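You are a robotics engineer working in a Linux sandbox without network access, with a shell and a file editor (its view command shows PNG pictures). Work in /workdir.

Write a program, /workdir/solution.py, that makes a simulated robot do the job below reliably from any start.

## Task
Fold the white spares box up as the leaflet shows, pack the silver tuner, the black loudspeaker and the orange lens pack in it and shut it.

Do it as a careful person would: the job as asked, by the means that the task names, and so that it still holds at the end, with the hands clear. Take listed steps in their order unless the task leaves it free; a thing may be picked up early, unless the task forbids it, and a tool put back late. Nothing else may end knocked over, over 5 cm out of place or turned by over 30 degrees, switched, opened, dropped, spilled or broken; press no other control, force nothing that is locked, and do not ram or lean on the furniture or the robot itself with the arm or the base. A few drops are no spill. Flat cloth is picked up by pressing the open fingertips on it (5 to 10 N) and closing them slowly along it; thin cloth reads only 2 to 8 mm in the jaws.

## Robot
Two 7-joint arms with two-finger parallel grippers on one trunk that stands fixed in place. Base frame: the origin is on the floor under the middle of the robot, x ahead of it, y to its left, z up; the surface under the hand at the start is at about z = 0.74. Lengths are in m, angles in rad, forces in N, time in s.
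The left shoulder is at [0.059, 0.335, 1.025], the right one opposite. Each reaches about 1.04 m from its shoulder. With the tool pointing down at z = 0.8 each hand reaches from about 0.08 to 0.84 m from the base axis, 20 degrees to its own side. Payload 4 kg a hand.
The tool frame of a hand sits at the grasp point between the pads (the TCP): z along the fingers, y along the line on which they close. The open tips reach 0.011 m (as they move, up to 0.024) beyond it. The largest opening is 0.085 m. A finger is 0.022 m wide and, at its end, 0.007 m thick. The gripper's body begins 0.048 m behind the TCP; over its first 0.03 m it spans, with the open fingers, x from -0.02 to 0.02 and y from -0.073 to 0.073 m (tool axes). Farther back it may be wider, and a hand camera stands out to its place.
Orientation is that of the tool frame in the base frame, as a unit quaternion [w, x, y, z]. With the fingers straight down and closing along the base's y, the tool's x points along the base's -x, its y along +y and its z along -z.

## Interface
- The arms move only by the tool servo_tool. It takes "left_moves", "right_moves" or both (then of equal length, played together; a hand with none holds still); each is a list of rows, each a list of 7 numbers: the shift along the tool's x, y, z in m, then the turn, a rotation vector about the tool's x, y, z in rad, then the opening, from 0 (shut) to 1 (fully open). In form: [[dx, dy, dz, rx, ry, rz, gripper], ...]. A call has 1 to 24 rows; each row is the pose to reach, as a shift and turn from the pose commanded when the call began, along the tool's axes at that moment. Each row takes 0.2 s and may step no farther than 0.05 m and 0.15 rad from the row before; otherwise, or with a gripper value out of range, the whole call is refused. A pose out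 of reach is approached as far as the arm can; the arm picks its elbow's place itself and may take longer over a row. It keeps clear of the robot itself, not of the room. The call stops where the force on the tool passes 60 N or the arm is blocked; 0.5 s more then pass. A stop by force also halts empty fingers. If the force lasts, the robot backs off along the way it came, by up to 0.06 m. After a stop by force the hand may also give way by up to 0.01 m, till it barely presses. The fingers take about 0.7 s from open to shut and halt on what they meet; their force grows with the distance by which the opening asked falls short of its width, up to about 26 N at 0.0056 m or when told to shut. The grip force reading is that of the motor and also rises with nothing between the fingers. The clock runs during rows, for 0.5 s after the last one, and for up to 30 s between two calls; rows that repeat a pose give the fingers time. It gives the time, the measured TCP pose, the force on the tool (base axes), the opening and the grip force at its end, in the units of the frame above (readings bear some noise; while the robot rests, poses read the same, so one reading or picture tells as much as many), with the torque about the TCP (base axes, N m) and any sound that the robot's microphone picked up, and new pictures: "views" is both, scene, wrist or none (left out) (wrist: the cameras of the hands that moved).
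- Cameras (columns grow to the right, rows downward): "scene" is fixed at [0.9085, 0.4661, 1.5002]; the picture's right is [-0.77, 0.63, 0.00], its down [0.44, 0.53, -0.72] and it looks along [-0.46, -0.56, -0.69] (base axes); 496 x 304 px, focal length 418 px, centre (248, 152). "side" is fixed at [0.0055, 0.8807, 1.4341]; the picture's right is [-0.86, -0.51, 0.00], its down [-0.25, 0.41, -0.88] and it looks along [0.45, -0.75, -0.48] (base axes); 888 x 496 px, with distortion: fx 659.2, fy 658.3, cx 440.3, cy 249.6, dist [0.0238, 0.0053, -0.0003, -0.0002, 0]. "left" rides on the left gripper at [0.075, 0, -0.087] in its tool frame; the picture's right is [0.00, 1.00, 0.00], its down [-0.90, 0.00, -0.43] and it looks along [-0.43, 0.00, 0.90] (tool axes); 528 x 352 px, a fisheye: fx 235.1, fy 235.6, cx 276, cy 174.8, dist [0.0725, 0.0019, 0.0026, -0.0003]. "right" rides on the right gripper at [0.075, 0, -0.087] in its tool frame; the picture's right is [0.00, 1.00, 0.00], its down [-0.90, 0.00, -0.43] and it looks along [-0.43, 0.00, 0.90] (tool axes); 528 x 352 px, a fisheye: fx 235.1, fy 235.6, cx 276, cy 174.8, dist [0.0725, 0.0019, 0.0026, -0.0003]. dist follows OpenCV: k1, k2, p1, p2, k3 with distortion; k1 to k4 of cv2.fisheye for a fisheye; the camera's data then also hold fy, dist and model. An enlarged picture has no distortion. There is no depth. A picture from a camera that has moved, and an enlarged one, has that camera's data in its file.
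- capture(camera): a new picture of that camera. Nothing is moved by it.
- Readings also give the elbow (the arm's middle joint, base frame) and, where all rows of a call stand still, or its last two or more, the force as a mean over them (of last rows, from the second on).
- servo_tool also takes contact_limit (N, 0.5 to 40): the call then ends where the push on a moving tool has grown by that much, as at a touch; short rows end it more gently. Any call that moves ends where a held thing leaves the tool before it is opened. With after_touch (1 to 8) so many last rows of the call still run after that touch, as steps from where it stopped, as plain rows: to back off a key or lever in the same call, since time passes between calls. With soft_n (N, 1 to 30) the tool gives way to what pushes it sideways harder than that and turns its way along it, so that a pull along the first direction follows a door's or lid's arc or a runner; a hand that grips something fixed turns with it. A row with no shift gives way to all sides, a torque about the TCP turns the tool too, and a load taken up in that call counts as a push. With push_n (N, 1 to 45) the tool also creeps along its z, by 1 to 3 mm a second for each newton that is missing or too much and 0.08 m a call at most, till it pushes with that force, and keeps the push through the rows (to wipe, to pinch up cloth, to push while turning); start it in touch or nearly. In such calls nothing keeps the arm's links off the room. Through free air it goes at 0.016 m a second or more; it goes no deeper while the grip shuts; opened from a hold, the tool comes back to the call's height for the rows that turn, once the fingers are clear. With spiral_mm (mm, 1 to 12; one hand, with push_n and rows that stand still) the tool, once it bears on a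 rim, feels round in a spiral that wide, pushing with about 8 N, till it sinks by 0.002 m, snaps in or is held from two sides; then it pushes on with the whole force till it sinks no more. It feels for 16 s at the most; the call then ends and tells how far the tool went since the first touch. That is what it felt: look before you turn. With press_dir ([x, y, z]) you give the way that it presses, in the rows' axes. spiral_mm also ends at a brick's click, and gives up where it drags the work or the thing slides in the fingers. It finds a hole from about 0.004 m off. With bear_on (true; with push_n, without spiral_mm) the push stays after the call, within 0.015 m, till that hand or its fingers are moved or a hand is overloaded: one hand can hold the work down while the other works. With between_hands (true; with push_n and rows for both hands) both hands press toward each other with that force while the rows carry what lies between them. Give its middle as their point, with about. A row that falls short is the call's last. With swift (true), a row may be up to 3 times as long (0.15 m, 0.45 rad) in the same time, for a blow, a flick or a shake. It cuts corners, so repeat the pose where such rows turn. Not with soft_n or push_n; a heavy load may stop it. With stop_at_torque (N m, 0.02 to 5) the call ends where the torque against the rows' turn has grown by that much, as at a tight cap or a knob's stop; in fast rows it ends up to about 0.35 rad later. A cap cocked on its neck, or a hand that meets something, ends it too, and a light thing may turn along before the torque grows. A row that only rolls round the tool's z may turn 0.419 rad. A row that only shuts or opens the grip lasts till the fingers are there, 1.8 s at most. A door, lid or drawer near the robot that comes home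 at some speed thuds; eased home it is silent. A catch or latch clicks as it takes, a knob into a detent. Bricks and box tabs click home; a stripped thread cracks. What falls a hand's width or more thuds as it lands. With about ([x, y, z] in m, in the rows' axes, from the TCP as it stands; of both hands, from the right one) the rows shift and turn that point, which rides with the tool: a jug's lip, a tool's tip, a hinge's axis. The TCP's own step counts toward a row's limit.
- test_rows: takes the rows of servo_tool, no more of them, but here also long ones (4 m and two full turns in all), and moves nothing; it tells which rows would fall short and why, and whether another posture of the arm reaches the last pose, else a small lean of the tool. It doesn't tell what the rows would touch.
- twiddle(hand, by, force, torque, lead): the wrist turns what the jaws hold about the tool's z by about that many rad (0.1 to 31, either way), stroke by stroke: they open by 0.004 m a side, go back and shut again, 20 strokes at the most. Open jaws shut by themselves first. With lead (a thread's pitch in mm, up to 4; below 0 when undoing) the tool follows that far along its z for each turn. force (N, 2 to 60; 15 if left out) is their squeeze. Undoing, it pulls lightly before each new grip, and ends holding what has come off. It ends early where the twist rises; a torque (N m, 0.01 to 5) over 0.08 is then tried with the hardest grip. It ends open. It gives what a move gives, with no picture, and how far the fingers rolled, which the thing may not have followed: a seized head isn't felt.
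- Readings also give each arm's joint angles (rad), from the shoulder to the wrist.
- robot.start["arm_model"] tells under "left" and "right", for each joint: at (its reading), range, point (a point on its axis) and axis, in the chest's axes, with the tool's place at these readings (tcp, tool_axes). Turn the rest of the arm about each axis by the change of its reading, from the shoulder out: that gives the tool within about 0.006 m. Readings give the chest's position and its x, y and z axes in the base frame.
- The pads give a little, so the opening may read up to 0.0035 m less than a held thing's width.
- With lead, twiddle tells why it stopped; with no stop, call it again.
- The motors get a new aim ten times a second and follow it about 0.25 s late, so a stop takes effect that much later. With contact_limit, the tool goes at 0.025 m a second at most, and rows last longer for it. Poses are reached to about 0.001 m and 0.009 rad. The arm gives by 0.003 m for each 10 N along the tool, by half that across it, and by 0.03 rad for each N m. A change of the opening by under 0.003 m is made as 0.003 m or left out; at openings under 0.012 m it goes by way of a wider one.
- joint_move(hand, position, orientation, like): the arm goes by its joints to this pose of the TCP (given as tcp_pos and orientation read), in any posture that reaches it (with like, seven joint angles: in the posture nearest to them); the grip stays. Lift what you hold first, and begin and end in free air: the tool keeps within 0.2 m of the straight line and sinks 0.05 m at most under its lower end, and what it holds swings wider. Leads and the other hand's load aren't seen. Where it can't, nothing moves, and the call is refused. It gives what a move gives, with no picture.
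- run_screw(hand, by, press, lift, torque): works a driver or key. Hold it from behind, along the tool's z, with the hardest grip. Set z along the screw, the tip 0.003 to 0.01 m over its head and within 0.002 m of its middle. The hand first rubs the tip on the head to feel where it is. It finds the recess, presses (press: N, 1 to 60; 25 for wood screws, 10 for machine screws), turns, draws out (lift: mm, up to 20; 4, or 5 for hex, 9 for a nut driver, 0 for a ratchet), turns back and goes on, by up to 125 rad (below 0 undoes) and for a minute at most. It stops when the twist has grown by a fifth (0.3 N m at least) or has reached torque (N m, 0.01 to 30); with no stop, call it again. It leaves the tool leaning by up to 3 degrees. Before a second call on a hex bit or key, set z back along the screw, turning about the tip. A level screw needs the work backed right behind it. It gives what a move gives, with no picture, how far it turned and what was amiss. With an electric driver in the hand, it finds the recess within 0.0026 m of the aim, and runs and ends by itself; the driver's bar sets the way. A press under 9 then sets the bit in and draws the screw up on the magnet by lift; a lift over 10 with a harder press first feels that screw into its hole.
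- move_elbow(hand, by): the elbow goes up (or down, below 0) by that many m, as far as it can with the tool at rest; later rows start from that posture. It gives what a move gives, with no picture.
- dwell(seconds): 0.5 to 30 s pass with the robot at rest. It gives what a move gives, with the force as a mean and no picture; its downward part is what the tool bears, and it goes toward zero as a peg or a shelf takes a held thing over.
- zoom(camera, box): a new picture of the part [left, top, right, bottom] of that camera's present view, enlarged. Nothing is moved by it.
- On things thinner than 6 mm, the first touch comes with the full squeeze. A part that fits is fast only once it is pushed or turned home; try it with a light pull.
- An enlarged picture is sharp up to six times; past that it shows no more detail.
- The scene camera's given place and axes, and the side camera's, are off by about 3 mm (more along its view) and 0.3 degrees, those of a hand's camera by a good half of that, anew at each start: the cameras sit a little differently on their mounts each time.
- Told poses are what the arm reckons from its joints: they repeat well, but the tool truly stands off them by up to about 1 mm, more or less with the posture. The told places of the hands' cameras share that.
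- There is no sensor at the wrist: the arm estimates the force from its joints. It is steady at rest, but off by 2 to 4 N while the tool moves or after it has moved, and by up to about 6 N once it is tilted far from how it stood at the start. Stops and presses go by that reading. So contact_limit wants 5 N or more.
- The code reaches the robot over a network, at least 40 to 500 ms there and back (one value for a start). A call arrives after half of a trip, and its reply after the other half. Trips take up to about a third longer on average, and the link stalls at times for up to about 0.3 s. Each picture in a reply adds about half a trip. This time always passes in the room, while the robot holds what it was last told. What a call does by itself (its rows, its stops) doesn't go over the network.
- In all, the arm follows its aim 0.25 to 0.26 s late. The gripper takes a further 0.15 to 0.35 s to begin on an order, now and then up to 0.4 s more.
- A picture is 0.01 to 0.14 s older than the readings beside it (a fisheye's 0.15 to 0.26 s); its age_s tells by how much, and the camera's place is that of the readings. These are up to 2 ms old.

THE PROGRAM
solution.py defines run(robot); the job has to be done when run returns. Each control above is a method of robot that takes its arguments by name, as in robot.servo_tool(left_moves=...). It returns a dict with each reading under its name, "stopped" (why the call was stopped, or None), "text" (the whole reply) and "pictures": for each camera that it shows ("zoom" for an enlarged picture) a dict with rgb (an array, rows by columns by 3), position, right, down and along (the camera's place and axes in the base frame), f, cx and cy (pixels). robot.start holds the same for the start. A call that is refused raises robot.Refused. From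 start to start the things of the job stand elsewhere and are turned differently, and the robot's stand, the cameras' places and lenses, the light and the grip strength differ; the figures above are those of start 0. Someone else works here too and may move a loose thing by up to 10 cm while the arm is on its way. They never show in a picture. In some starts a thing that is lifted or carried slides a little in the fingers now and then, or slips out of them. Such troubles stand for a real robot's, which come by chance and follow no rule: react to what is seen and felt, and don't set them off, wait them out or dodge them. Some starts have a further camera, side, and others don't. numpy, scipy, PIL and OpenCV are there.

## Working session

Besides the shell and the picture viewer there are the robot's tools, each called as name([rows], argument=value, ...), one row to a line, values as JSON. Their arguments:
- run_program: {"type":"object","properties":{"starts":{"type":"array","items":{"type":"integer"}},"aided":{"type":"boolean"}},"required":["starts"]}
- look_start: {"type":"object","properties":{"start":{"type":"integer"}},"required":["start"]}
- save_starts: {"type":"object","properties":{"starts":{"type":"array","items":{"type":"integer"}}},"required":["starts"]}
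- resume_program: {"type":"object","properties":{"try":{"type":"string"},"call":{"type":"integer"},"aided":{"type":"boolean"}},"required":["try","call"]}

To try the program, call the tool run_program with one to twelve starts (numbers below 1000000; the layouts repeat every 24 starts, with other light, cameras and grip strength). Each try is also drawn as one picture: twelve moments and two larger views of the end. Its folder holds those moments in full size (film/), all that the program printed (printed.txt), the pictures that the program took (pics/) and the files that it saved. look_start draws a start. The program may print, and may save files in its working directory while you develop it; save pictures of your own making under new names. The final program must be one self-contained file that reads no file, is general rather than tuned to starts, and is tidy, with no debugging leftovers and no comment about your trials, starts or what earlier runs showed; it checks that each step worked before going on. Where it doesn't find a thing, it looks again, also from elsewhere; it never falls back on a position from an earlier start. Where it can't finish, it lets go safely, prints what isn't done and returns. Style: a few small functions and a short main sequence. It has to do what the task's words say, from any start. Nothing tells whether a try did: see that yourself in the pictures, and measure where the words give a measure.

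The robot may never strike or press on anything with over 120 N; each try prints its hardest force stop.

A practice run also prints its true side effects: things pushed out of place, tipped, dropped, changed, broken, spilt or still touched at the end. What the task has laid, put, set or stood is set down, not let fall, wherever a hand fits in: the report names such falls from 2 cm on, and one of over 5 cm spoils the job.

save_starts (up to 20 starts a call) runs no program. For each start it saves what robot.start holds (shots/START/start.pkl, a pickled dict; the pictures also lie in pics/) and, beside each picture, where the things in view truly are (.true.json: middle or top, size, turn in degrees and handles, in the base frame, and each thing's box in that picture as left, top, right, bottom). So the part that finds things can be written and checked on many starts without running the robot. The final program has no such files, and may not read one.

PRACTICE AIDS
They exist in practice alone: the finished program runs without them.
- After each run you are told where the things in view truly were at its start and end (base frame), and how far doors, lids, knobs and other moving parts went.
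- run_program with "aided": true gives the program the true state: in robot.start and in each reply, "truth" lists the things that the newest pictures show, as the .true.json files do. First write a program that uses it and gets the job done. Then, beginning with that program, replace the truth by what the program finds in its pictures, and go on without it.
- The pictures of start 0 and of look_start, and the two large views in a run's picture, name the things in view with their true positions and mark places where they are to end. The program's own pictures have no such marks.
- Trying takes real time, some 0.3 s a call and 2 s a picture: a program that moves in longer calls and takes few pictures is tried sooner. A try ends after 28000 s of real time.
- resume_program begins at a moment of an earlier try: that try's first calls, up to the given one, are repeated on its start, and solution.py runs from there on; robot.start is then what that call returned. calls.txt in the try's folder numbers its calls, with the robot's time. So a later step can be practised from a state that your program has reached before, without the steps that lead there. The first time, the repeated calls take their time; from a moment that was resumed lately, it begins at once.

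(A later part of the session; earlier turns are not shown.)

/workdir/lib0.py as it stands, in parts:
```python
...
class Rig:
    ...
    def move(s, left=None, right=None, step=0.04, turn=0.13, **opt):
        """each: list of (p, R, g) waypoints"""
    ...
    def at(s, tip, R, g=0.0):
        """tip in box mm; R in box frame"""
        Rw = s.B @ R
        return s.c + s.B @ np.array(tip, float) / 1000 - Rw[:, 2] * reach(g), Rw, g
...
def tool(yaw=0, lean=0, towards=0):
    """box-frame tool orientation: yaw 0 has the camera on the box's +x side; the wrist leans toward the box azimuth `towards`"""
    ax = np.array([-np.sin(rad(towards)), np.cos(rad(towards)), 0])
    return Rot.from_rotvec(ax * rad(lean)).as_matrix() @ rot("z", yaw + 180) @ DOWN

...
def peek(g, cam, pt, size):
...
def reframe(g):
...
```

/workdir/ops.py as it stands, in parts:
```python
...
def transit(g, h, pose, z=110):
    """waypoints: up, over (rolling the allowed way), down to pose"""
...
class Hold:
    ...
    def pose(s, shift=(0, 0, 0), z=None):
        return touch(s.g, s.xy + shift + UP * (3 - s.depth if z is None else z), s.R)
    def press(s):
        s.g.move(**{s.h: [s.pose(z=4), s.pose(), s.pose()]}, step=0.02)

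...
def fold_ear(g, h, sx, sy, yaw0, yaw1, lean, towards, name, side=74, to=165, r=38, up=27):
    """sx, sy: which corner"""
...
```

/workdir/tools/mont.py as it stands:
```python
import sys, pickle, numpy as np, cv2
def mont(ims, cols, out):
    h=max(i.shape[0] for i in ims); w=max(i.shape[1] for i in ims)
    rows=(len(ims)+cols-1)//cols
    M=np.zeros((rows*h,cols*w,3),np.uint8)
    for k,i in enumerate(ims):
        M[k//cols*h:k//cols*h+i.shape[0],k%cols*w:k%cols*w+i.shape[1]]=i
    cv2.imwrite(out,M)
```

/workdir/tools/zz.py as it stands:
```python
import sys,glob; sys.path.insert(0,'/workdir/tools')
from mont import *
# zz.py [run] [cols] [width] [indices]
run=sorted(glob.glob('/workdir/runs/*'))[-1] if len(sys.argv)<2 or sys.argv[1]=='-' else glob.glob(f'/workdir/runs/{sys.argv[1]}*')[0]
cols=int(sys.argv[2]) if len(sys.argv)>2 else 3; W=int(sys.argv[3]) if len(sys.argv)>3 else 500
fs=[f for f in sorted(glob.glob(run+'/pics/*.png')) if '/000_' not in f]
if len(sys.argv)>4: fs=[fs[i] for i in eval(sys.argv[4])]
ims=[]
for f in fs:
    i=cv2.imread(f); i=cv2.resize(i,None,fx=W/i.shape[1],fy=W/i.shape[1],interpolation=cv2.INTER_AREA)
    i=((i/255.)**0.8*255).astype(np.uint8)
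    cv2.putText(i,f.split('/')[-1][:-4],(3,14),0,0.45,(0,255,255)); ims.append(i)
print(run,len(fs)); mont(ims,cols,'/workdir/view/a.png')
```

run_program(starts=[0], aided=true)

```text
start 0: the program ran to its end; ended at 40 s after 20 calls; force stops 0; side effects: sb box is still touched; picture: runs/018_start0/film.png
truly, at the start (base frame, m): white spares box middle [0.559, -0.215, 0.741], turned -179.0 degrees; silver tuner middle [0.513, 0.183, 0.748], turned 106.0 degrees; white spares box inside top [0.559, -0.217, 0.743], turned -179.0 degrees; black loudspeaker middle [0.691, 0.078, 0.749], turned -34.0 degrees; orange lens pack middle [0.531, 0.071, 0.75], turned 28.0 degrees; white spares box right back ear middle [0.45, -0.323, 0.741], turned to 0.0 degrees (shut 90.0, open 0.0); white spares box right side middle [0.448, -0.217, 0.741], turned to 0.0 degrees (shut 90.0, open 0.0); white spares box back wall middle [0.561, -0.321, 0.741], turned to -0.0 degrees (shut 90.0, open 0.0); white spares box right lid wing middle [0.462, -0.428, 0.741], turned to 0.0 degrees (shut 90.0, open 0.0); black panel frame middle [0.516, 0.365, 0.744], turned -90.0 degrees; white spares box lid middle [0.563, -0.422, 0.741], turned to 0.0 degrees (shut 90.0, open 0.0); white spares box right front ear middle [0.446, -0.11, 0.741], turned to -0.0 degrees (shut 90.0, open 0.0); white spares box front wall middle [0.557, -0.109, 0.741], turned to -0.0 degrees (shut 90.0, open 0.0); white spares box left back ear middle [0.672, -0.319, 0.741], turned to 0.0 degrees (shut 90.0, open 0.0); white spares box left side middle [0.67, -0.213, 0.741], turned to 0.0 degrees (shut 90.0, open 0.0); small diffuser middle [0.696, 0.355, 0.761], turned -90.0 degrees
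truly, at the end (base frame, m): white spares box middle [0.565, -0.218, 0.741], turned -179.0 degrees; silver tuner middle [0.513, 0.183, 0.748], turned 106.0 degrees; white spares box inside top [0.565, -0.22, 0.743], turned -179.0 degrees; black loudspeaker middle [0.691, 0.078, 0.749], turned -34.0 degrees; orange lens pack middle [0.531, 0.071, 0.75], turned 28.0 degrees; white spares box left side middle [0.66, -0.217, 0.765], turned to 69.1 degrees (shut 90.0, open 0.0); white spares box right side middle [0.469, -0.22, 0.764], turned to 66.4 degrees (shut 90.0, open 0.0); white spares box front wall middle [0.563, -0.112, 0.742], turned to 0.0 degrees (shut 90.0, open 0.0); white spares box right front ear middle [0.467, -0.113, 0.764], turned to -0.0 degrees (shut 90.0, open 0.0); white spares box wall top middle [0.562, -0.084, 0.742], turned to -0.0 degrees (shut 90.0, open 0.0); white spares box left front ear middle [0.659, -0.109, 0.764], turned to -0.9 degrees (shut 90.0, open 0.0); white spares box left back ear middle [0.663, -0.322, 0.764], turned to -0.9 degrees (shut 90.0, open 0.0); white spares box back wall middle [0.567, -0.325, 0.741], turned to 0.1 degrees (shut 90.0, open 0.0); white spares box inner wall middle [0.562, -0.057, 0.742], turned to -0.0 degrees (shut 90.0, open 0.0); white spares box right back ear middle [0.471, -0.326, 0.764], turned to 0.1 degrees (shut 90.0, open 0.0); leaflet middle [0.889, -0.226, 0.873], turned -101.0 degrees
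truly, parts that move: white spares box right back ear turns from 90 (shut) to 0 (open) degrees: 0 at the start, 0 to 0.1 on the way, 0.1 at the end; white spares box right side turns from 90 (shut) to 0 (open) degrees: 0 at the start, 0 to 131.3 on the way, 66.4 at the end; white spares box back wall turns from 90 (shut) to 0 (open) degrees: -0 at the start, -0 to 0.1 on the way, 0.1 at the end; white spares box right lid wing turns from 90 (shut) to 0 (open) degrees: 0 at the start, 0 to 0 on the way, 0 at the end; white spares box lid turns from 90 (shut) to 0 (open) degrees: 0 at the start, -0.1 to 0 on the way, -0 at the end; white spares box right front ear turns from 90 (shut) to 0 (open) degrees: -0 at the start, -0 to -0 on the way, -0 at the end; white spares box front wall turns from 90 (shut) to 0 (open) degrees: -0 at the start, -0 to -0 on the way, 0 at the end; white spares box left back ear turns from 90 (shut) to 0 (open) degrees: 0 at the start, -0.9 to 0.1 on the way, -0.9 at the end
[2] 5s hold: L[158.1, 5.1, 21.8] F[-1, 0, -2] R[-22.3, 6.8, 9.0] F[7, 3, 33] box[0, 0, 1] y-179 t0 
[3] 7s low: L[153.4, 5.2, -0.0] F[0, 1, -1] R[-22.3, 6.7, 9.0] F[7, 3, 33] box[0, 0, 1] y-179 t0 RS=0 
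[4] 9s in: L[146.9, 5.6, -0.2] F[12, -3, 6] R[-22.3, 6.7, 9.1] F[-6, 0, 30] box[0, 0, 1] y-179 t0 RS=0 
[5] 11s up: L[141.9, 5.5, 21.8] F[14, 0, 0] R[-22.4, 6.7, 9.1] F[-6, 0, 30] box[0, 0, 1] y-179 t0 RS=26 
[6] 12s rel: L[154.5, 4.5, 20.5] F[0, 1, -1] R[-22.5, 6.7, 9.0] F[6, 2, 33] box[0, 0, 1] y-179 t0 RS=7 
[7] 14s p2: L[138.6, 5.1, 17.6] F[11, -1, 0] R[-26.1, 6.2, 9.1] F[-1, 2, 31] box[-4, 0, 1] y-179 t0 RS=27 
[8] 17s over: L[70.8, 6.4, 28.8] F[2, 1, 4] R[-26.6, 6.2, 9.1] F[0, 2, 31] box[-4, 0, 1] y-179 t0 RS=131 
[9] 18s rel: L[127.4, 5.3, 61.8] F[-1, 2, -1] R[-26.6, 6.2, 9.1] F[0, 1, 31] box[-4, 0, 1] y-179 t0 RS=67 
[12] 26s hold: L[20.7, -4.6, 9.0] F[4, -5, 22] R[-156.3, -5.5, 22.1] F[-3, 0, 0] box[-2, 2, 1] y-179 t0 RS=66 
[13] 28s low: L[20.6, -4.6, 9.0] F[4, -5, 22] R[-153.7, -6.0, -0.1] F[-3, 0, 2] box[-2, 2, 1] y-179 t0 RS=66 LS=0 
[14] 29s in: L[20.0, -3.1, 9.3] F[11, -8, 25] R[-147.7, -4.2, 3.0] F[-20, -1, -1] box[-2, 3, 1] y-179 t0 RS=66 LS=3 
[15] 31s up: L[20.1, -3.0, 9.4] F[11, -6, 24] R[-137.7, -3.9, 30.2] F[-14, 0, 4] box[-2, 3, 1] y-179 t0 RS=66 LS=38 
[16] 33s rel: L[20.0, -3.0, 9.5] F[3, -2, 22] R[-155.0, -5.0, 20.4] F[0, 1, 0] box[-2, 3, 1] y-179 t0 RS=66 LS=14 
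[17] 36s p2: L[20.0, -3.0, 9.5] F[3, -2, 21] R[-134.7, -5.2, 24.0] F[-10, -1, 2] box[-2, 3, 1] y-179 t0 RS=66 LS=44 
[18] 38s over: L[20.0, -2.8, 9.5] F[3, -2, 22] R[-73.0, -5.9, 29.3] F[-5, -1, 5] box[-2, 3, 1] y-179 t0 RS=66 LS=135 
[19] 40s rel: L[20.0, -2.9, 9.5] F[3, -2, 21] R[-127.4, -5.5, 60.3] F[-1, -1, 0] box[-2, 3, 1] y-179 t0 RS=66 LS=69
```

```bash
cd /workdir
cat > e.py <<'E'
def run(robot):
    g = Rig(robot); reframe(g)
    H = Hold(g, "left", (0, -35), -80, 100)
    g.move(left=[H.pose(z=20)]); reframe(g); H.press()
    fold_ear(g, "right", -1, 1, -20, -20, 10, 90, "left back ear")
    fold_ear(g, "right", 1, 1, -20, -20, 10, 90, "right back ear")
    g.move(left=[H.pose(z=10), H.pose(z=90)]); reframe(g)
    H = Hold(g, "right", (0, 35), 80, -100)
    g.move(left=transit(g, "left", g.at([0, -150, 100], tool(20, 15, -90))))
    g.move(right=transit(g, "right", H.pose(z=20))); H.press()
    fold_ear(g, "left", 1, -1, 20, 20, 10, -90, "right front ear")
    fold_ear(g, "left", -1, -1, 20, 20, 15, -60, "left front ear")
    peek(g, "scene", [0, 0, 20], 400)
    peek(g, "side", [0, 0, 20], 400)
E
cat lib0.py ops.py e.py > solution.py
```

```text
(no output)
```

resume_program(try="018_start0", call=20, aided=true)

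```text
start 0: the program ran to its end; ended at 90 s after 27 calls; force stops 0; side effects: sb box is still touched; picture: runs/019_start0/film.png
truly, at the start (base frame, m): white spares box middle [0.559, -0.215, 0.741], turned -179.0 degrees; silver tuner middle [0.513, 0.183, 0.748], turned 106.0 degrees; white spares box inside top [0.559, -0.217, 0.743], turned -179.0 degrees; black loudspeaker middle [0.691, 0.078, 0.749], turned -34.0 degrees; orange lens pack middle [0.531, 0.071, 0.75], turned 28.0 degrees; white spares box right back ear middle [0.45, -0.323, 0.741], turned to 0.0 degrees (shut 90.0, open 0.0); white spares box right side middle [0.448, -0.217, 0.741], turned to 0.0 degrees (shut 90.0, open 0.0); white spares box back wall middle [0.561, -0.321, 0.741], turned to -0.0 degrees (shut 90.0, open 0.0); white spares box right lid wing middle [0.462, -0.428, 0.741], turned to 0.0 degrees (shut 90.0, open 0.0); black panel frame middle [0.516, 0.365, 0.744], turned -90.0 degrees; white spares box lid middle [0.563, -0.422, 0.741], turned to 0.0 degrees (shut 90.0, open 0.0); white spares box right front ear middle [0.446, -0.11, 0.741], turned to -0.0 degrees (shut 90.0, open 0.0); white spares box front wall middle [0.557, -0.109, 0.741], turned to -0.0 degrees (shut 90.0, open 0.0); white spares box left back ear middle [0.672, -0.319, 0.741], turned to 0.0 degrees (shut 90.0, open 0.0); white spares box left side middle [0.67, -0.213, 0.741], turned to 0.0 degrees (shut 90.0, open 0.0); small diffuser middle [0.696, 0.355, 0.761], turned -90.0 degrees
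truly, at the end (base frame, m): white spares box middle [0.589, -0.202, 0.741], turned 179.0 degrees; silver tuner middle [0.513, 0.183, 0.748], turned 106.0 degrees; white spares box inside top [0.589, -0.204, 0.743], turned 179.0 degrees; black loudspeaker middle [0.691, 0.078, 0.749], turned -34.0 degrees; orange lens pack middle [0.531, 0.071, 0.75], turned 28.0 degrees; white spares box left front ear middle [0.662, -0.121, 0.777], turned to 82.6 degrees (shut 90.0, open 0.0); white spares box back wall middle [0.588, -0.309, 0.741], turned to 0.3 degrees (shut 90.0, open 0.0); white spares box left back ear middle [0.662, -0.288, 0.775], turned to 75.0 degrees (shut 90.0, open 0.0); white spares box right back ear middle [0.494, -0.283, 0.777], turned to 83.0 degrees (shut 90.0, open 0.0); white spares box left side middle [0.686, -0.203, 0.763], turned to 62.9 degrees (shut 90.0, open 0.0); white spares box right side middle [0.481, -0.201, 0.754], turned to 29.8 degrees (shut 90.0, open 0.0); white spares box front wall middle [0.59, -0.096, 0.742], turned to 0.2 degrees (shut 90.0, open 0.0); white spares box wall top middle [0.59, -0.068, 0.742], turned to -0.0 degrees (shut 90.0, open 0.0); white spares box inner wall middle [0.591, -0.041, 0.742], turned to -0.0 degrees (shut 90.0, open 0.0); white spares box lid middle [0.586, -0.409, 0.742], turned to -0.3 degrees (shut 90.0, open 0.0); white spares box right front ear middle [0.482, -0.094, 0.753], turned to -1.6 degrees (shut 90.0, open 0.0)
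truly, parts that move: white spares box right back ear turns from 90 (shut) to 0 (open) degrees: 0 at the start, 0 to 161.3 on the way, 83 at the end; white spares box right side turns from 90 (shut) to 0 (open) degrees: 0 at the start, 0 to 131.3 on the way, 29.8 at the end; white spares box back wall turns from 90 (shut) to 0 (open) degrees: -0 at the start, -0 to 0.3 on the way, 0.3 at the end; white spares box right lid wing turns from 90 (shut) to 0 (open) degrees: 0 at the start, 0 to 0 on the way, 0 at the end; white spares box lid turns from 90 (shut) to 0 (open) degrees: 0 at the start, -0.3 to 0 on the way, -0.3 at the end; white spares box right front ear turns from 90 (shut) to 0 (open) degrees: -0 at the start, -1.6 to -0 on the way, -1.6 at the end; white spares box front wall turns from 90 (shut) to 0 (open) degrees: -0 at the start, -0 to 0.2 on the way, 0.2 at the end; white spares box left back ear turns from 90 (shut) to 0 (open) degrees: 0 at the start, -0.9 to 146.7 on the way, 75 at the end
[5] 51s ear: L[3.2, -22.6, 8.9] F[13, -5, 48] R[-63.7, 105.6, 37.9] F[-1, 1, 0] box[-8, -1, 1] y179 t0 LS=83 RS=66 LBE=68 
[6] 53s ear: L[3.1, -22.5, 9.0] F[13, -5, 48] R[-71.2, 45.0, 31.4] F[-3, 0, -1] box[-8, -1, 1] y180 t0 LS=64 RS=66 LBE=147 
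[7] 54s rel: L[3.0, -22.5, 9.0] F[13, -5, 47] R[-61.8, 54.3, 94.0] F[-2, 0, -1] box[-8, -1, 1] y180 t0 LS=62 RS=66 LBE=76 
[9] 60s ear: L[2.2, -22.1, 9.1] F[12, -4, 47] R[63.3, 104.3, 37.5] F[-1, 1, -1] box[-9, -1, 1] y180 t0 LS=62 RS=80 RBE=60 
[10] 62s ear: L[2.1, -22.1, 9.1] F[12, -4, 47] R[71.7, 44.7, 30.6] F[-2, 1, 0] box[-9, -1, 1] y180 t0 LS=62 RS=55 LBE=75 RBE=161 
[11] 63s rel: L[2.0, -22.0, 9.1] F[12, -4, 47] R[63.7, 53.5, 94.0] F[-1, -1, -2] box[-9, -1, 1] y180 t0 LS=62 RS=55 LBE=75 RBE=84 
[17] 78s ear: L[65.2, -107.9, 21.6] F[0, 0, -2] R[-4.3, 26.9, 9.0] F[6, 3, 32] box[-3, 0, 1] y179 t0 LS=62 RS=30 RFE=-2 LBE=75 RBE=83 
[18] 80s ear: L[73.9, -48.7, 13.8] F[0, -1, -1] R[-4.4, 26.8, 9.0] F[6, 3, 32] box[-3, 0, 1] y179 t0 LS=62 RS=30 RFE=-2 LBE=75 RBE=83 
[19] 82s rel: L[63.2, -56.6, 76.4] F[0, 0, -2] R[-4.4, 26.7, 9.0] F[5, 3, 32] box[-3, 0, 1] y179 t0 LS=62 RS=30 RFE=-2 LBE=75 RBE=83 
[21] 87s ear: L[-62.1, -110.0, 18.8] F[-1, 0, -2] R[-4.5, 26.7, 9.0] F[5, 3, 32] box[-3, 0, 1] y179 t0 LS=80 RS=30 RFE=-2 LFE=60 LBE=75 RBE=83 
[22] 89s ear: L[-68.9, -48.8, 10.5] F[1, 1, 0] R[-4.5, 26.7, 9.0] F[5, 3, 32] box[-3, 0, 1] y179 t0 LS=65 RS=30 RFE=-2 LFE=160 LBE=75 RBE=83 
[23] 90s rel: L[-61.9, -57.0, 73.1] F[0, 1, -1] R[-4.6, 26.6, 9.0] F[5, 2, 32] box[-3, 0, 1] y179 t0 LS=63 RS=30 RFE=-2 LFE=84 LBE=75 RBE=83
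```

```bash
cd /workdir; python3 tools/zz.py - 2 600
```

```text
/workdir/runs/019_start0 5
```

View /workdir/view/a.png

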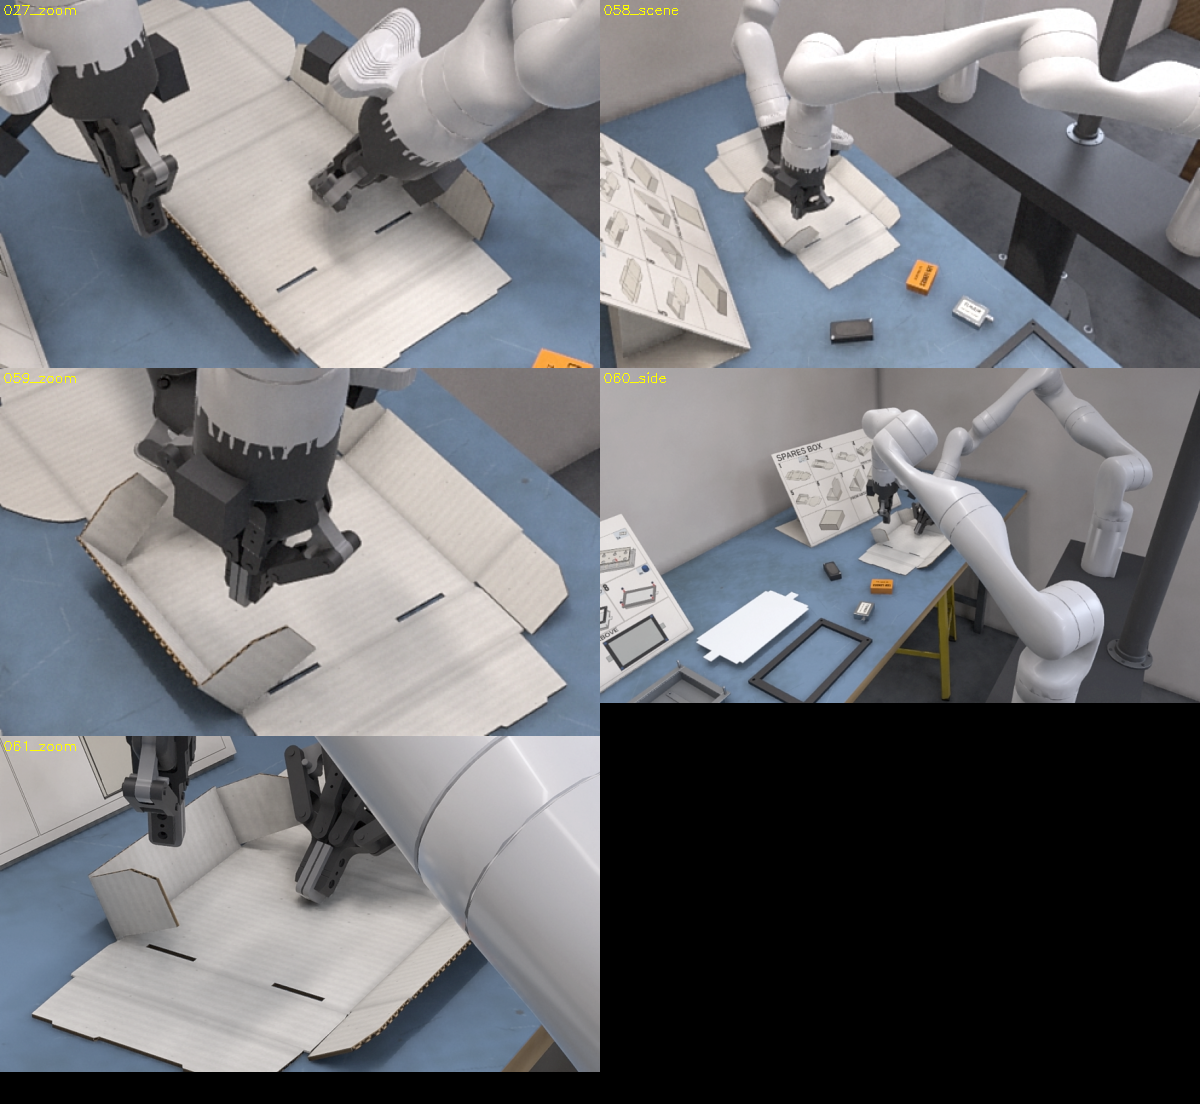

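```bash
cd /workdir; ls; echo ------; cat lib0.py; echo ------; cat ops.py; echo -----; cat e.py
```

```text
e.py
lib0.py
ops.py
pics
runs
shots
solution.py
start0
tools
view
------
import numpy as np, cv2, json
from scipy.spatial.transform import Rotation as Rot
HANDS = ("left", "right")
rad = np.radians

def rot(axis, deg):
    return Rot.from_euler(axis, deg, degrees=True).as_matrix()

DOWN = np.diag([-1.0, 1, -1])

def reach(g):
    return np.sqrt(0.05715**2 - (0.0425 * g - 0.0049)**2) - 0.0326

class Rig:
    def __init__(s, robot):
        s.robot = robot; s.r = robot.start; s.cmd = {}; s.grip = {}; s.n = 0
        s.T = {}; s.strict = True
        for h in HANDS:
            s.cmd[h] = s.pose(h); s.grip[h] = min(1.0, s.r[h + "_gripper_width"] / 0.085)
            if s.grip[h] < 0.03: s.grip[h] = 0.0
        s.note()
    def pose(s, h):
        q = s.r[h + "_orientation"]
        return np.array(s.r[h + "_tcp_pos"]), Rot.from_quat([q[1], q[2], q[3], q[0]]).as_matrix()
    def note(s):
        s.fresh = set()
        for t in s.r.get("truth") or []:
            n = t["name"].replace("white spares box", "").strip() or "box"
            s.T[n] = t; s.fresh.add(n)
    def call(s, name, **k):
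        r = getattr(s.robot, name)(**k); s.n += 1
        if "left_tcp_pos" in r: s.r = r
        else: s.r = dict(s.r, truth=r.get("truth"))
        s.note()
        return r
    def move(s, left=None, right=None, step=0.04, turn=0.13, **opt):
        """each: list of (p, R, g) waypoints"""
        ways = {h: w for h, w in (("left", left), ("right", right)) if w}
        rows = {h: [] for h in ways}
        last = {h: (*s.cmd[h], s.grip[h]) for h in ways}
        for i in range(max(map(len, ways.values()))):
            nxt = {h: w[min(i, len(w) - 1)] for h, w in ways.items()}
            w = {h: Rot.from_matrix(last[h][1].T @ nxt[h][1]).as_rotvec() for h in ways}
            n = max(int(max(np.linalg.norm(nxt[h][0] - last[h][0]) / step, np.linalg.norm(w[h]) / turn)) + 1 for h in ways)
            for h in ways:
                for k in range(1, n + 1):
                    rows[h].append((last[h][0] + (nxt[h][0] - last[h][0]) * k / n, last[h][1] @ Rot.from_rotvec(w[h] * k / n).as_matrix(), nxt[h][2]))
            last = nxt
        N = len(next(iter(rows.values())))
        i = 0
        while i < N:
            j = min(N, i + 24)
            for h in ways:
                for k in range(i, j):
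                    if Rot.from_matrix(s.cmd[h][1].T @ rows[h][k][1]).magnitude() > 2.0: j = k; break
            a = {}
            for h in ways:
                p0, R0 = s.cmd[h]
                a[h + "_moves"] = [[*map(float, R0.T @ (p - p0)), *map(float, Rot.from_matrix(R0.T @ R).as_rotvec()), float(g)] for p, R, g in rows[h][i:j]]
            r = s.call("servo_tool", **a, **opt)
            for h in ways:
                s.cmd[h] = rows[h][j - 1][:2]; s.grip[h] = rows[h][j - 1][2]
                if r["stopped"] or "push_n" in opt or "out of reach" in r["text"]: s.cmd[h] = s.pose(h)
            if r["stopped"] or "out of reach" in r["text"]:
                for h in HANDS: s.cmd[h] = s.pose(h)
                if "out of reach" in r["text"] and s.strict: raise RuntimeError([l for l in r["text"].split("\n") if "out of reach" in l])
                break
            i = j
        for l in r["text"].split("\n"):
            if not l.startswith(("time", "left_", "right_", "chest", "left joints", "right joints")) and l.strip(): print("   >", l.split("; the commanded")[0][:200])
        return r
    def frame(s, c, yaw):
        s.c = np.array([c[0], c[1], 0.74]); s.B = rot("z", yaw)
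    def at(s, tip, R, g=0.0):
        """tip in box mm; R in box frame"""
        Rw = s.B @ R
        return s.c + s.B @ np.array(tip, float) / 1000 - Rw[:, 2] * reach(g), Rw, g
    def tip(s, h):
        p, R = s.pose(h)
        return s.B.T @ (p + R[:, 2] * reach(s.grip[h]) - s.c) * 1000
    def show(s, tag, *names):
        b = s.T.get("box")
        out = f"[{s.n}] {s.r['time']:.0f}s {tag}: "
        for h in HANDS:
            out += f"{h[0].upper()}{np.round(s.tip(h), 1).tolist()} F{np.round(s.B.T @ s.r[h + '_contact_force'], 0).astype(int).tolist()} "
        if b:
            d = s.B.T @ (np.array(b["centre"]) - s.c) * 1000
            out += f"box{np.round(d).astype(int).tolist()} y{b['yaw']:.0f} t{b['tilt']} "
        for n, t in s.T.items():
            if "now" in t and n in s.fresh and (abs(t["now"]) > 1.5 or n in names):
                out += f"{''.join(w[0] for w in n.split()).upper()}={t['now']:.0f} "
        print(out)

def tool(yaw=0, lean=0, towards=0):
    """box-frame tool orientation: yaw 0 has the camera on the box's +x side; the wrist leans toward the box azimuth `towards`"""
    ax = np.array([-np.sin(rad(towards)), np.cos(rad(towards)), 0])
    return Rot.from_rotvec(ax * rad(lean)).as_matrix() @ rot("z", yaw + 180) @ DOWN

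def project(c, P):
    d = np.asarray(P, float) - c["position"]
    x, y, z = d @ c["right"], d @ c["down"], d @ c["along"]
    if c.get("model") == "fisheye":
        r = np.hypot(x, y) + 1e-12; t = np.arctan2(r, z); k = c["dist"]
        s = t * (1 + k[0] * t**2 + k[1] * t**4 + k[2] * t**6 + k[3] * t**8) / r
        u, v = x * s, y * s
    else:
        u, v = x / z, y / z
    return np.stack([c["cx"] + c["f"] * u, c["cy"] + c.get("fy", c["f"]) * v], -1)

CAMS = {"scene": None}
def peek(g, cam, pt, size):
    if cam in HANDS:
        p, R = g.pose(cam)
        c = dict(position=p + R @ [0.075, 0, -0.087], right=R[:, 1], down=R @ [-0.903, 0, -0.43], along=R @ [-0.43, 0, 0.903], f=235.1, cx=276, cy=175, model="fisheye", dist=[0.0725, 0.0019, 0.0026, -0.0003]); W, H = 528, 352
    elif cam in g.robot.start.get("pictures", {}):
        c = g.robot.start["pictures"][cam]; H, W = c["rgb"].shape[:2]
    else:
        c = g.robot.capture(camera=cam)["pictures"][cam]; H, W = c["rgb"].shape[:2]
        g.robot.start.setdefault("pictures", {})[cam] = c
    P = g.c + g.B @ np.array(pt, float) / 1000
    u, v = project(c, P); w = size / 2000 * c["f"] / np.linalg.norm(P - c["position"]); h = w * H / W
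    try:
        g.call("zoom", camera=cam, box=[int(max(0, u - w)), int(max(0, v - h)), int(min(W, u + w)), int(min(H, v + h))])
    except Exception as e:
        print("peek", cam, str(e)[:80])

PIV = {"box": (0, 0), "right side": (86.5, 0), "left side": (-86.5, 0), "front wall": (0, -81.5), "back wall": (0, 81.5)}
def reframe(g):
    A, Bq = [], []
    for n, p in PIV.items():
        if n in g.fresh:
            A.append(np.array(p) / 1000); Bq.append(g.T[n].get("pivot", g.T[n]["centre"])[:2])
    A, Bq = np.array(A), np.array(Bq)
    a, b = A - A.mean(0), Bq - Bq.mean(0)
    yaw = np.arctan2((a[:, 0] * b[:, 1] - a[:, 1] * b[:, 0]).sum(), (a * b).sum()) if len(A) > 2 else rad(g.T["box"]["yaw"])
    R = rot("z", np.degrees(yaw))[:2, :2]
    g.frame(Bq.mean(0) - R @ A.mean(0), np.degrees(yaw))

def put(g, pt, R, grip, off):
    """pose that has the tool point `off` (mm from the middle of the tips) at box point pt"""
    return g.at(np.array(pt, float) - R @ np.array(off, float), R, grip)
------

def unit(az):
    return np.array([np.cos(rad(az)), np.sin(rad(az)), 0.0])
UP = np.array([0, 0, 1.0])
OTHER = {"left": "right", "right": "left"}
TIP = np.array([[x, y, 0.0] for x in (-11, 11) for y in (-7, 7)])

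def touch(g, pt, R, push=(0, 0, 0)):
    """closed fingertips with their leading lowest edge at pt"""
    s = TIP @ R.T @ (np.array(push) - UP)
    w = np.exp((s - s.max()) / 1.0)
    return put(g, pt, R, 0, w @ TIP / w.sum())

def yaw_of(g, h):
    """unwrapped box-frame yaw of the camera side"""
    x = g.B.T @ g.cmd[h][1]
    z = -x[:, 2]; ax = np.cross(UP, z); n = np.linalg.norm(ax)
    U = Rot.from_rotvec(ax / max(n, 1e-9) * np.arcsin(min(n, 1))).as_matrix().T @ x
    a = np.degrees(np.arctan2(U[1, 0], U[0, 0]))
    return wrap(h, a)

def wrap(h, a):
    return (a + 35) % 360 - 35 if h == "left" else (a - 35) % 360 + 35 - 360

def transit(g, h, pose, z=110):
    """waypoints: up, over (rolling the allowed way), down to pose"""
    p0, R0 = g.cmd[h]; p1, R1, grip = pose
    top = 0.74 + z / 1000 + 0.024
    a = np.array([p0[0], p0[1], max(p0[2], top)]); b = np.array([p1[0], p1[1], max(p1[2], top)])
    y0 = yaw_of(g, h); g.cmd[h] = (p1, R1); y1 = yaw_of(g, h); g.cmd[h] = (p0, R0)
    S0, S1 = R0 @ (g.B @ tool(y0)).T, R1 @ (g.B @ tool(y1)).T
    w0, w1 = Rot.from_matrix(S0).as_rotvec(), Rot.from_matrix(S1).as_rotvec()
    out = [(a, R0, g.grip[h])]
    for t in (0.25, 0.5, 0.75, 1):
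        out.append((a + (b - a) * t, Rot.from_rotvec(w0 + (w1 - w0) * t).as_matrix() @ g.B @ tool(y0 + (y1 - y0) * t), grip))
    return out + [pose]

def park(g, h):
    s = 1 if h == "left" else -1
    return g.at([0, -s * 260, 150], tool(yaw_of(g, h)))

class Hold:
    def __init__(s, g, h, xy, towards, yaw, lean=40, depth=20):
        s.g, s.h, s.xy, s.R, s.depth = g, h, np.array([*xy, 0.0]), tool(yaw, lean, towards), depth
    def pose(s, shift=(0, 0, 0), z=None):
        return touch(s.g, s.xy + shift + UP * (3 - s.depth if z is None else z), s.R)
    def press(s):
        s.g.move(**{s.h: [s.pose(z=4), s.pose(), s.pose()]}, step=0.02)

def both(g, h, ws, hold, hs, **k):
    return g.move(**{h: ws, hold.h: hs}, **k)

def lift_edge(g, h, hold, mid, az, length, R, name, over=9, top=36):
    """mid: point on the hinge line; az: outward direction"""
    n = unit(az); mid = np.array([*mid, 0.0])
    P = lambda r, z: touch(g, mid + n * r + UP * z, R, -n)
    g.move(**{h: [P(length + 8, 6), P(length + 7, -2)]}, step=0.01); g.show("low", name)
    c = hold.pose(n * over * 0.8)
    both(g, h, [P(length - over, -3), P(length - over, -3)], hold, [c, c], step=0.008); g.show("in", name)
    r = length - over
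    ws = [P(r * np.cos(rad(a)), r * np.sin(rad(a))) for a in np.linspace(0, top, 5)[1:]]
    g.move(**{h: ws}, step=0.006); g.show("up", name)
    both(g, h, [P(length + 8, r * np.sin(rad(top)) - 4)], hold, [hold.pose()], step=0.01); g.show("rel", name)

def fold_over(g, h, hold, mid, az, length, R, name, to, r=36):
    n = unit(az); mid = np.array([*mid, 0.0])
    P = lambda r, z: touch(g, mid + n * r + UP * z, R, -n)
    ws = [P(length + 7, 0.5), P(length - 3, 0.5), P(length - 6, 6), P(length - 10, 13), P(length - 18, 19)]
    g.move(**{h: ws}, step=0.008); g.show("p2", name)
    arc = [P(r * np.cos(rad(a)) + 1.5 * np.sin(rad(a)), 1.4 + r * np.sin(rad(a)) - 1.5 * np.cos(rad(a))) for a in np.linspace(50, to, 7)]
    g.move(**{h: arc + arc[-1:]}, step=0.012); g.show("over", name)
    g.move(**{h: arc[::-1][:4] + [P(30, 60)]}); g.show("rel", name)

def fold_ear(g, h, sx, sy, yaw0, yaw1, lean, towards, name, side=74, to=165, r=38, up=27):
    """sx, sy: which corner"""
    u = np.array([sx * np.cos(rad(side)), 0, np.sin(rad(side))])
    inw = np.array([-sx * np.sin(rad(side)), 0, np.cos(rad(side))])
    e = np.array([0, sy, 0.0]); o = np.array([sx * 86.5, sy * 78.3, 1.4])
    ws = []
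    for a in [-25] + list(np.linspace(0, to, 10)):
        d = e * np.cos(rad(a)) + inw * np.sin(rad(a)); nrm = -e * np.sin(rad(a)) + inw * np.cos(rad(a))
        R = tool(yaw0 + (yaw1 - yaw0) * max(a, 0) / to, lean, towards)
        pt = o + u * up + d * r - nrm * 1.5
        body = np.vstack([TIP, [[x, y, -9] for x in (-7, 7) for y in (-15, 15)]]) @ R.T
        k = (body @ nrm).max()
        nh = nrm * [1, 1, 0]; nh /= nh @ nrm
        tip = pt - nh * k
        ws.append(g.at(tip, R))
    g.move(**{h: transit(g, h, ws[0], 80)})
    g.move(**{h: ws[1:6]}, step=0.02); g.show("ear", name)
    g.move(**{h: ws[6:] + ws[-1:]}, step=0.02); g.show("ear", name)
    p, R, _ = ws[-2]
    g.move(**{h: [ws[-2], (p + UP * 0.06, R, 0)]}); g.show("rel", name)
-----
def run(robot):
    g = Rig(robot); reframe(g)
    H = Hold(g, "left", (0, -35), -80, 100)
    g.move(left=[H.pose(z=20)]); reframe(g); H.press()
    fold_ear(g, "right", -1, 1, -20, -20, 10, 90, "left back ear")
    fold_ear(g, "right", 1, 1, -20, -20, 10, 90, "right back ear")
    g.move(left=[H.pose(z=10), H.pose(z=90)]); reframe(g)
    H = Hold(g, "right", (0, 35), 80, -100)
    g.move(left=transit(g, "left", g.at([0, -150, 100], tool(20, 15, -90))))
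    g.move(right=transit(g, "right", H.pose(z=20))); H.press()
    fold_ear(g, "left", 1, -1, 20, 20, 10, -90, "right front ear")
    fold_ear(g, "left", -1, -1, 20, 20, 15, -60, "left front ear")
    peek(g, "scene", [0, 0, 20], 400)
    peek(g, "side", [0, 0, 20], 400)
```

```bash
cd /workdir; ls runs start0 start0/pics tools view | head -120; cat tools/zz.py tools/cam.py
```

```text
runs:
003_start0
004_start0
005_start0
006_start0
007_start0
008_start0
009_start0
010_start0
011_start0
012_start0
013_start0
014_start0
015_start4
016_start4
017_start4
018_start0
019_start0

start0:
pics

start0/pics:
000_left.json
000_left.png
000_right.json
000_right.png
000_scene.json
000_scene.png
000_side.json
000_side.png

tools:
cam.py
mont.py
zz.py

view:
a.png
b.png
m_left0.png
m_left1.png
m_right0.png
m_right1.png
m_scene0.png
m_scene1.png
import sys,glob; sys.path.insert(0,'/workdir/tools')
from mont import *
# zz.py [run] [cols] [width] [indices]
run=sorted(glob.glob('/workdir/runs/*'))[-1] if len(sys.argv)<2 or sys.argv[1]=='-' else glob.glob(f'/workdir/runs/{sys.argv[1]}*')[0]
cols=int(sys.argv[2]) if len(sys.argv)>2 else 3; W=int(sys.argv[3]) if len(sys.argv)>3 else 500
fs=[f for f in sorted(glob.glob(run+'/pics/*.png')) if '/000_' not in f]
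if len(sys.argv)>4: fs=[fs[i] for i in eval(sys.argv[4])]
ims=[]
for f in fs:
    i=cv2.imread(f); i=cv2.resize(i,None,fx=W/i.shape[1],fy=W/i.shape[1],interpolation=cv2.INTER_AREA)
    i=((i/255.)**0.8*255).astype(np.uint8)
    cv2.putText(i,f.split('/')[-1][:-4],(3,14),0,0.45,(0,255,255)); ims.append(i)
print(run,len(fs)); mont(ims,cols,'/workdir/view/a.png')
import numpy as np, cv2, json
def load(f):
    c=json.load(open(f[:-4]+'.json'))
    for k in ('position','right','down','along'): c[k]=np.array(c[k])
    c['rgb']=cv2.imread(f)[...,::-1].copy()
    return c
def project(c,P):
    d=np.asarray(P,float)-c['position']
    x,y,z=d@c['right'],d@c['down'],d@c['along']
    if c.get('model')=='fisheye':
        r=np.hypot(x,y)+1e-12; t=np.arctan2(r,z); k=c['dist']
        s=t*(1+k[0]*t**2+k[1]*t**4+k[2]*t**6+k[3]*t**8)/r
        u,v=x*s,y*s
    else:
        u,v=x/z,y/z
        if 'dist' in c:
            k=c['dist']; r2=u*u+v*v; s=1+k[0]*r2+k[1]*r2*r2
            u,v=u*s+2*k[2]*u*v+k[3]*(r2+2*u*u),v*s+k[2]*(r2+2*v*v)+2*k[3]*u*v
    return np.stack([c['cx']+c['f']*u,c['cy']+c.get('fy',c['f'])*v],-1)
```

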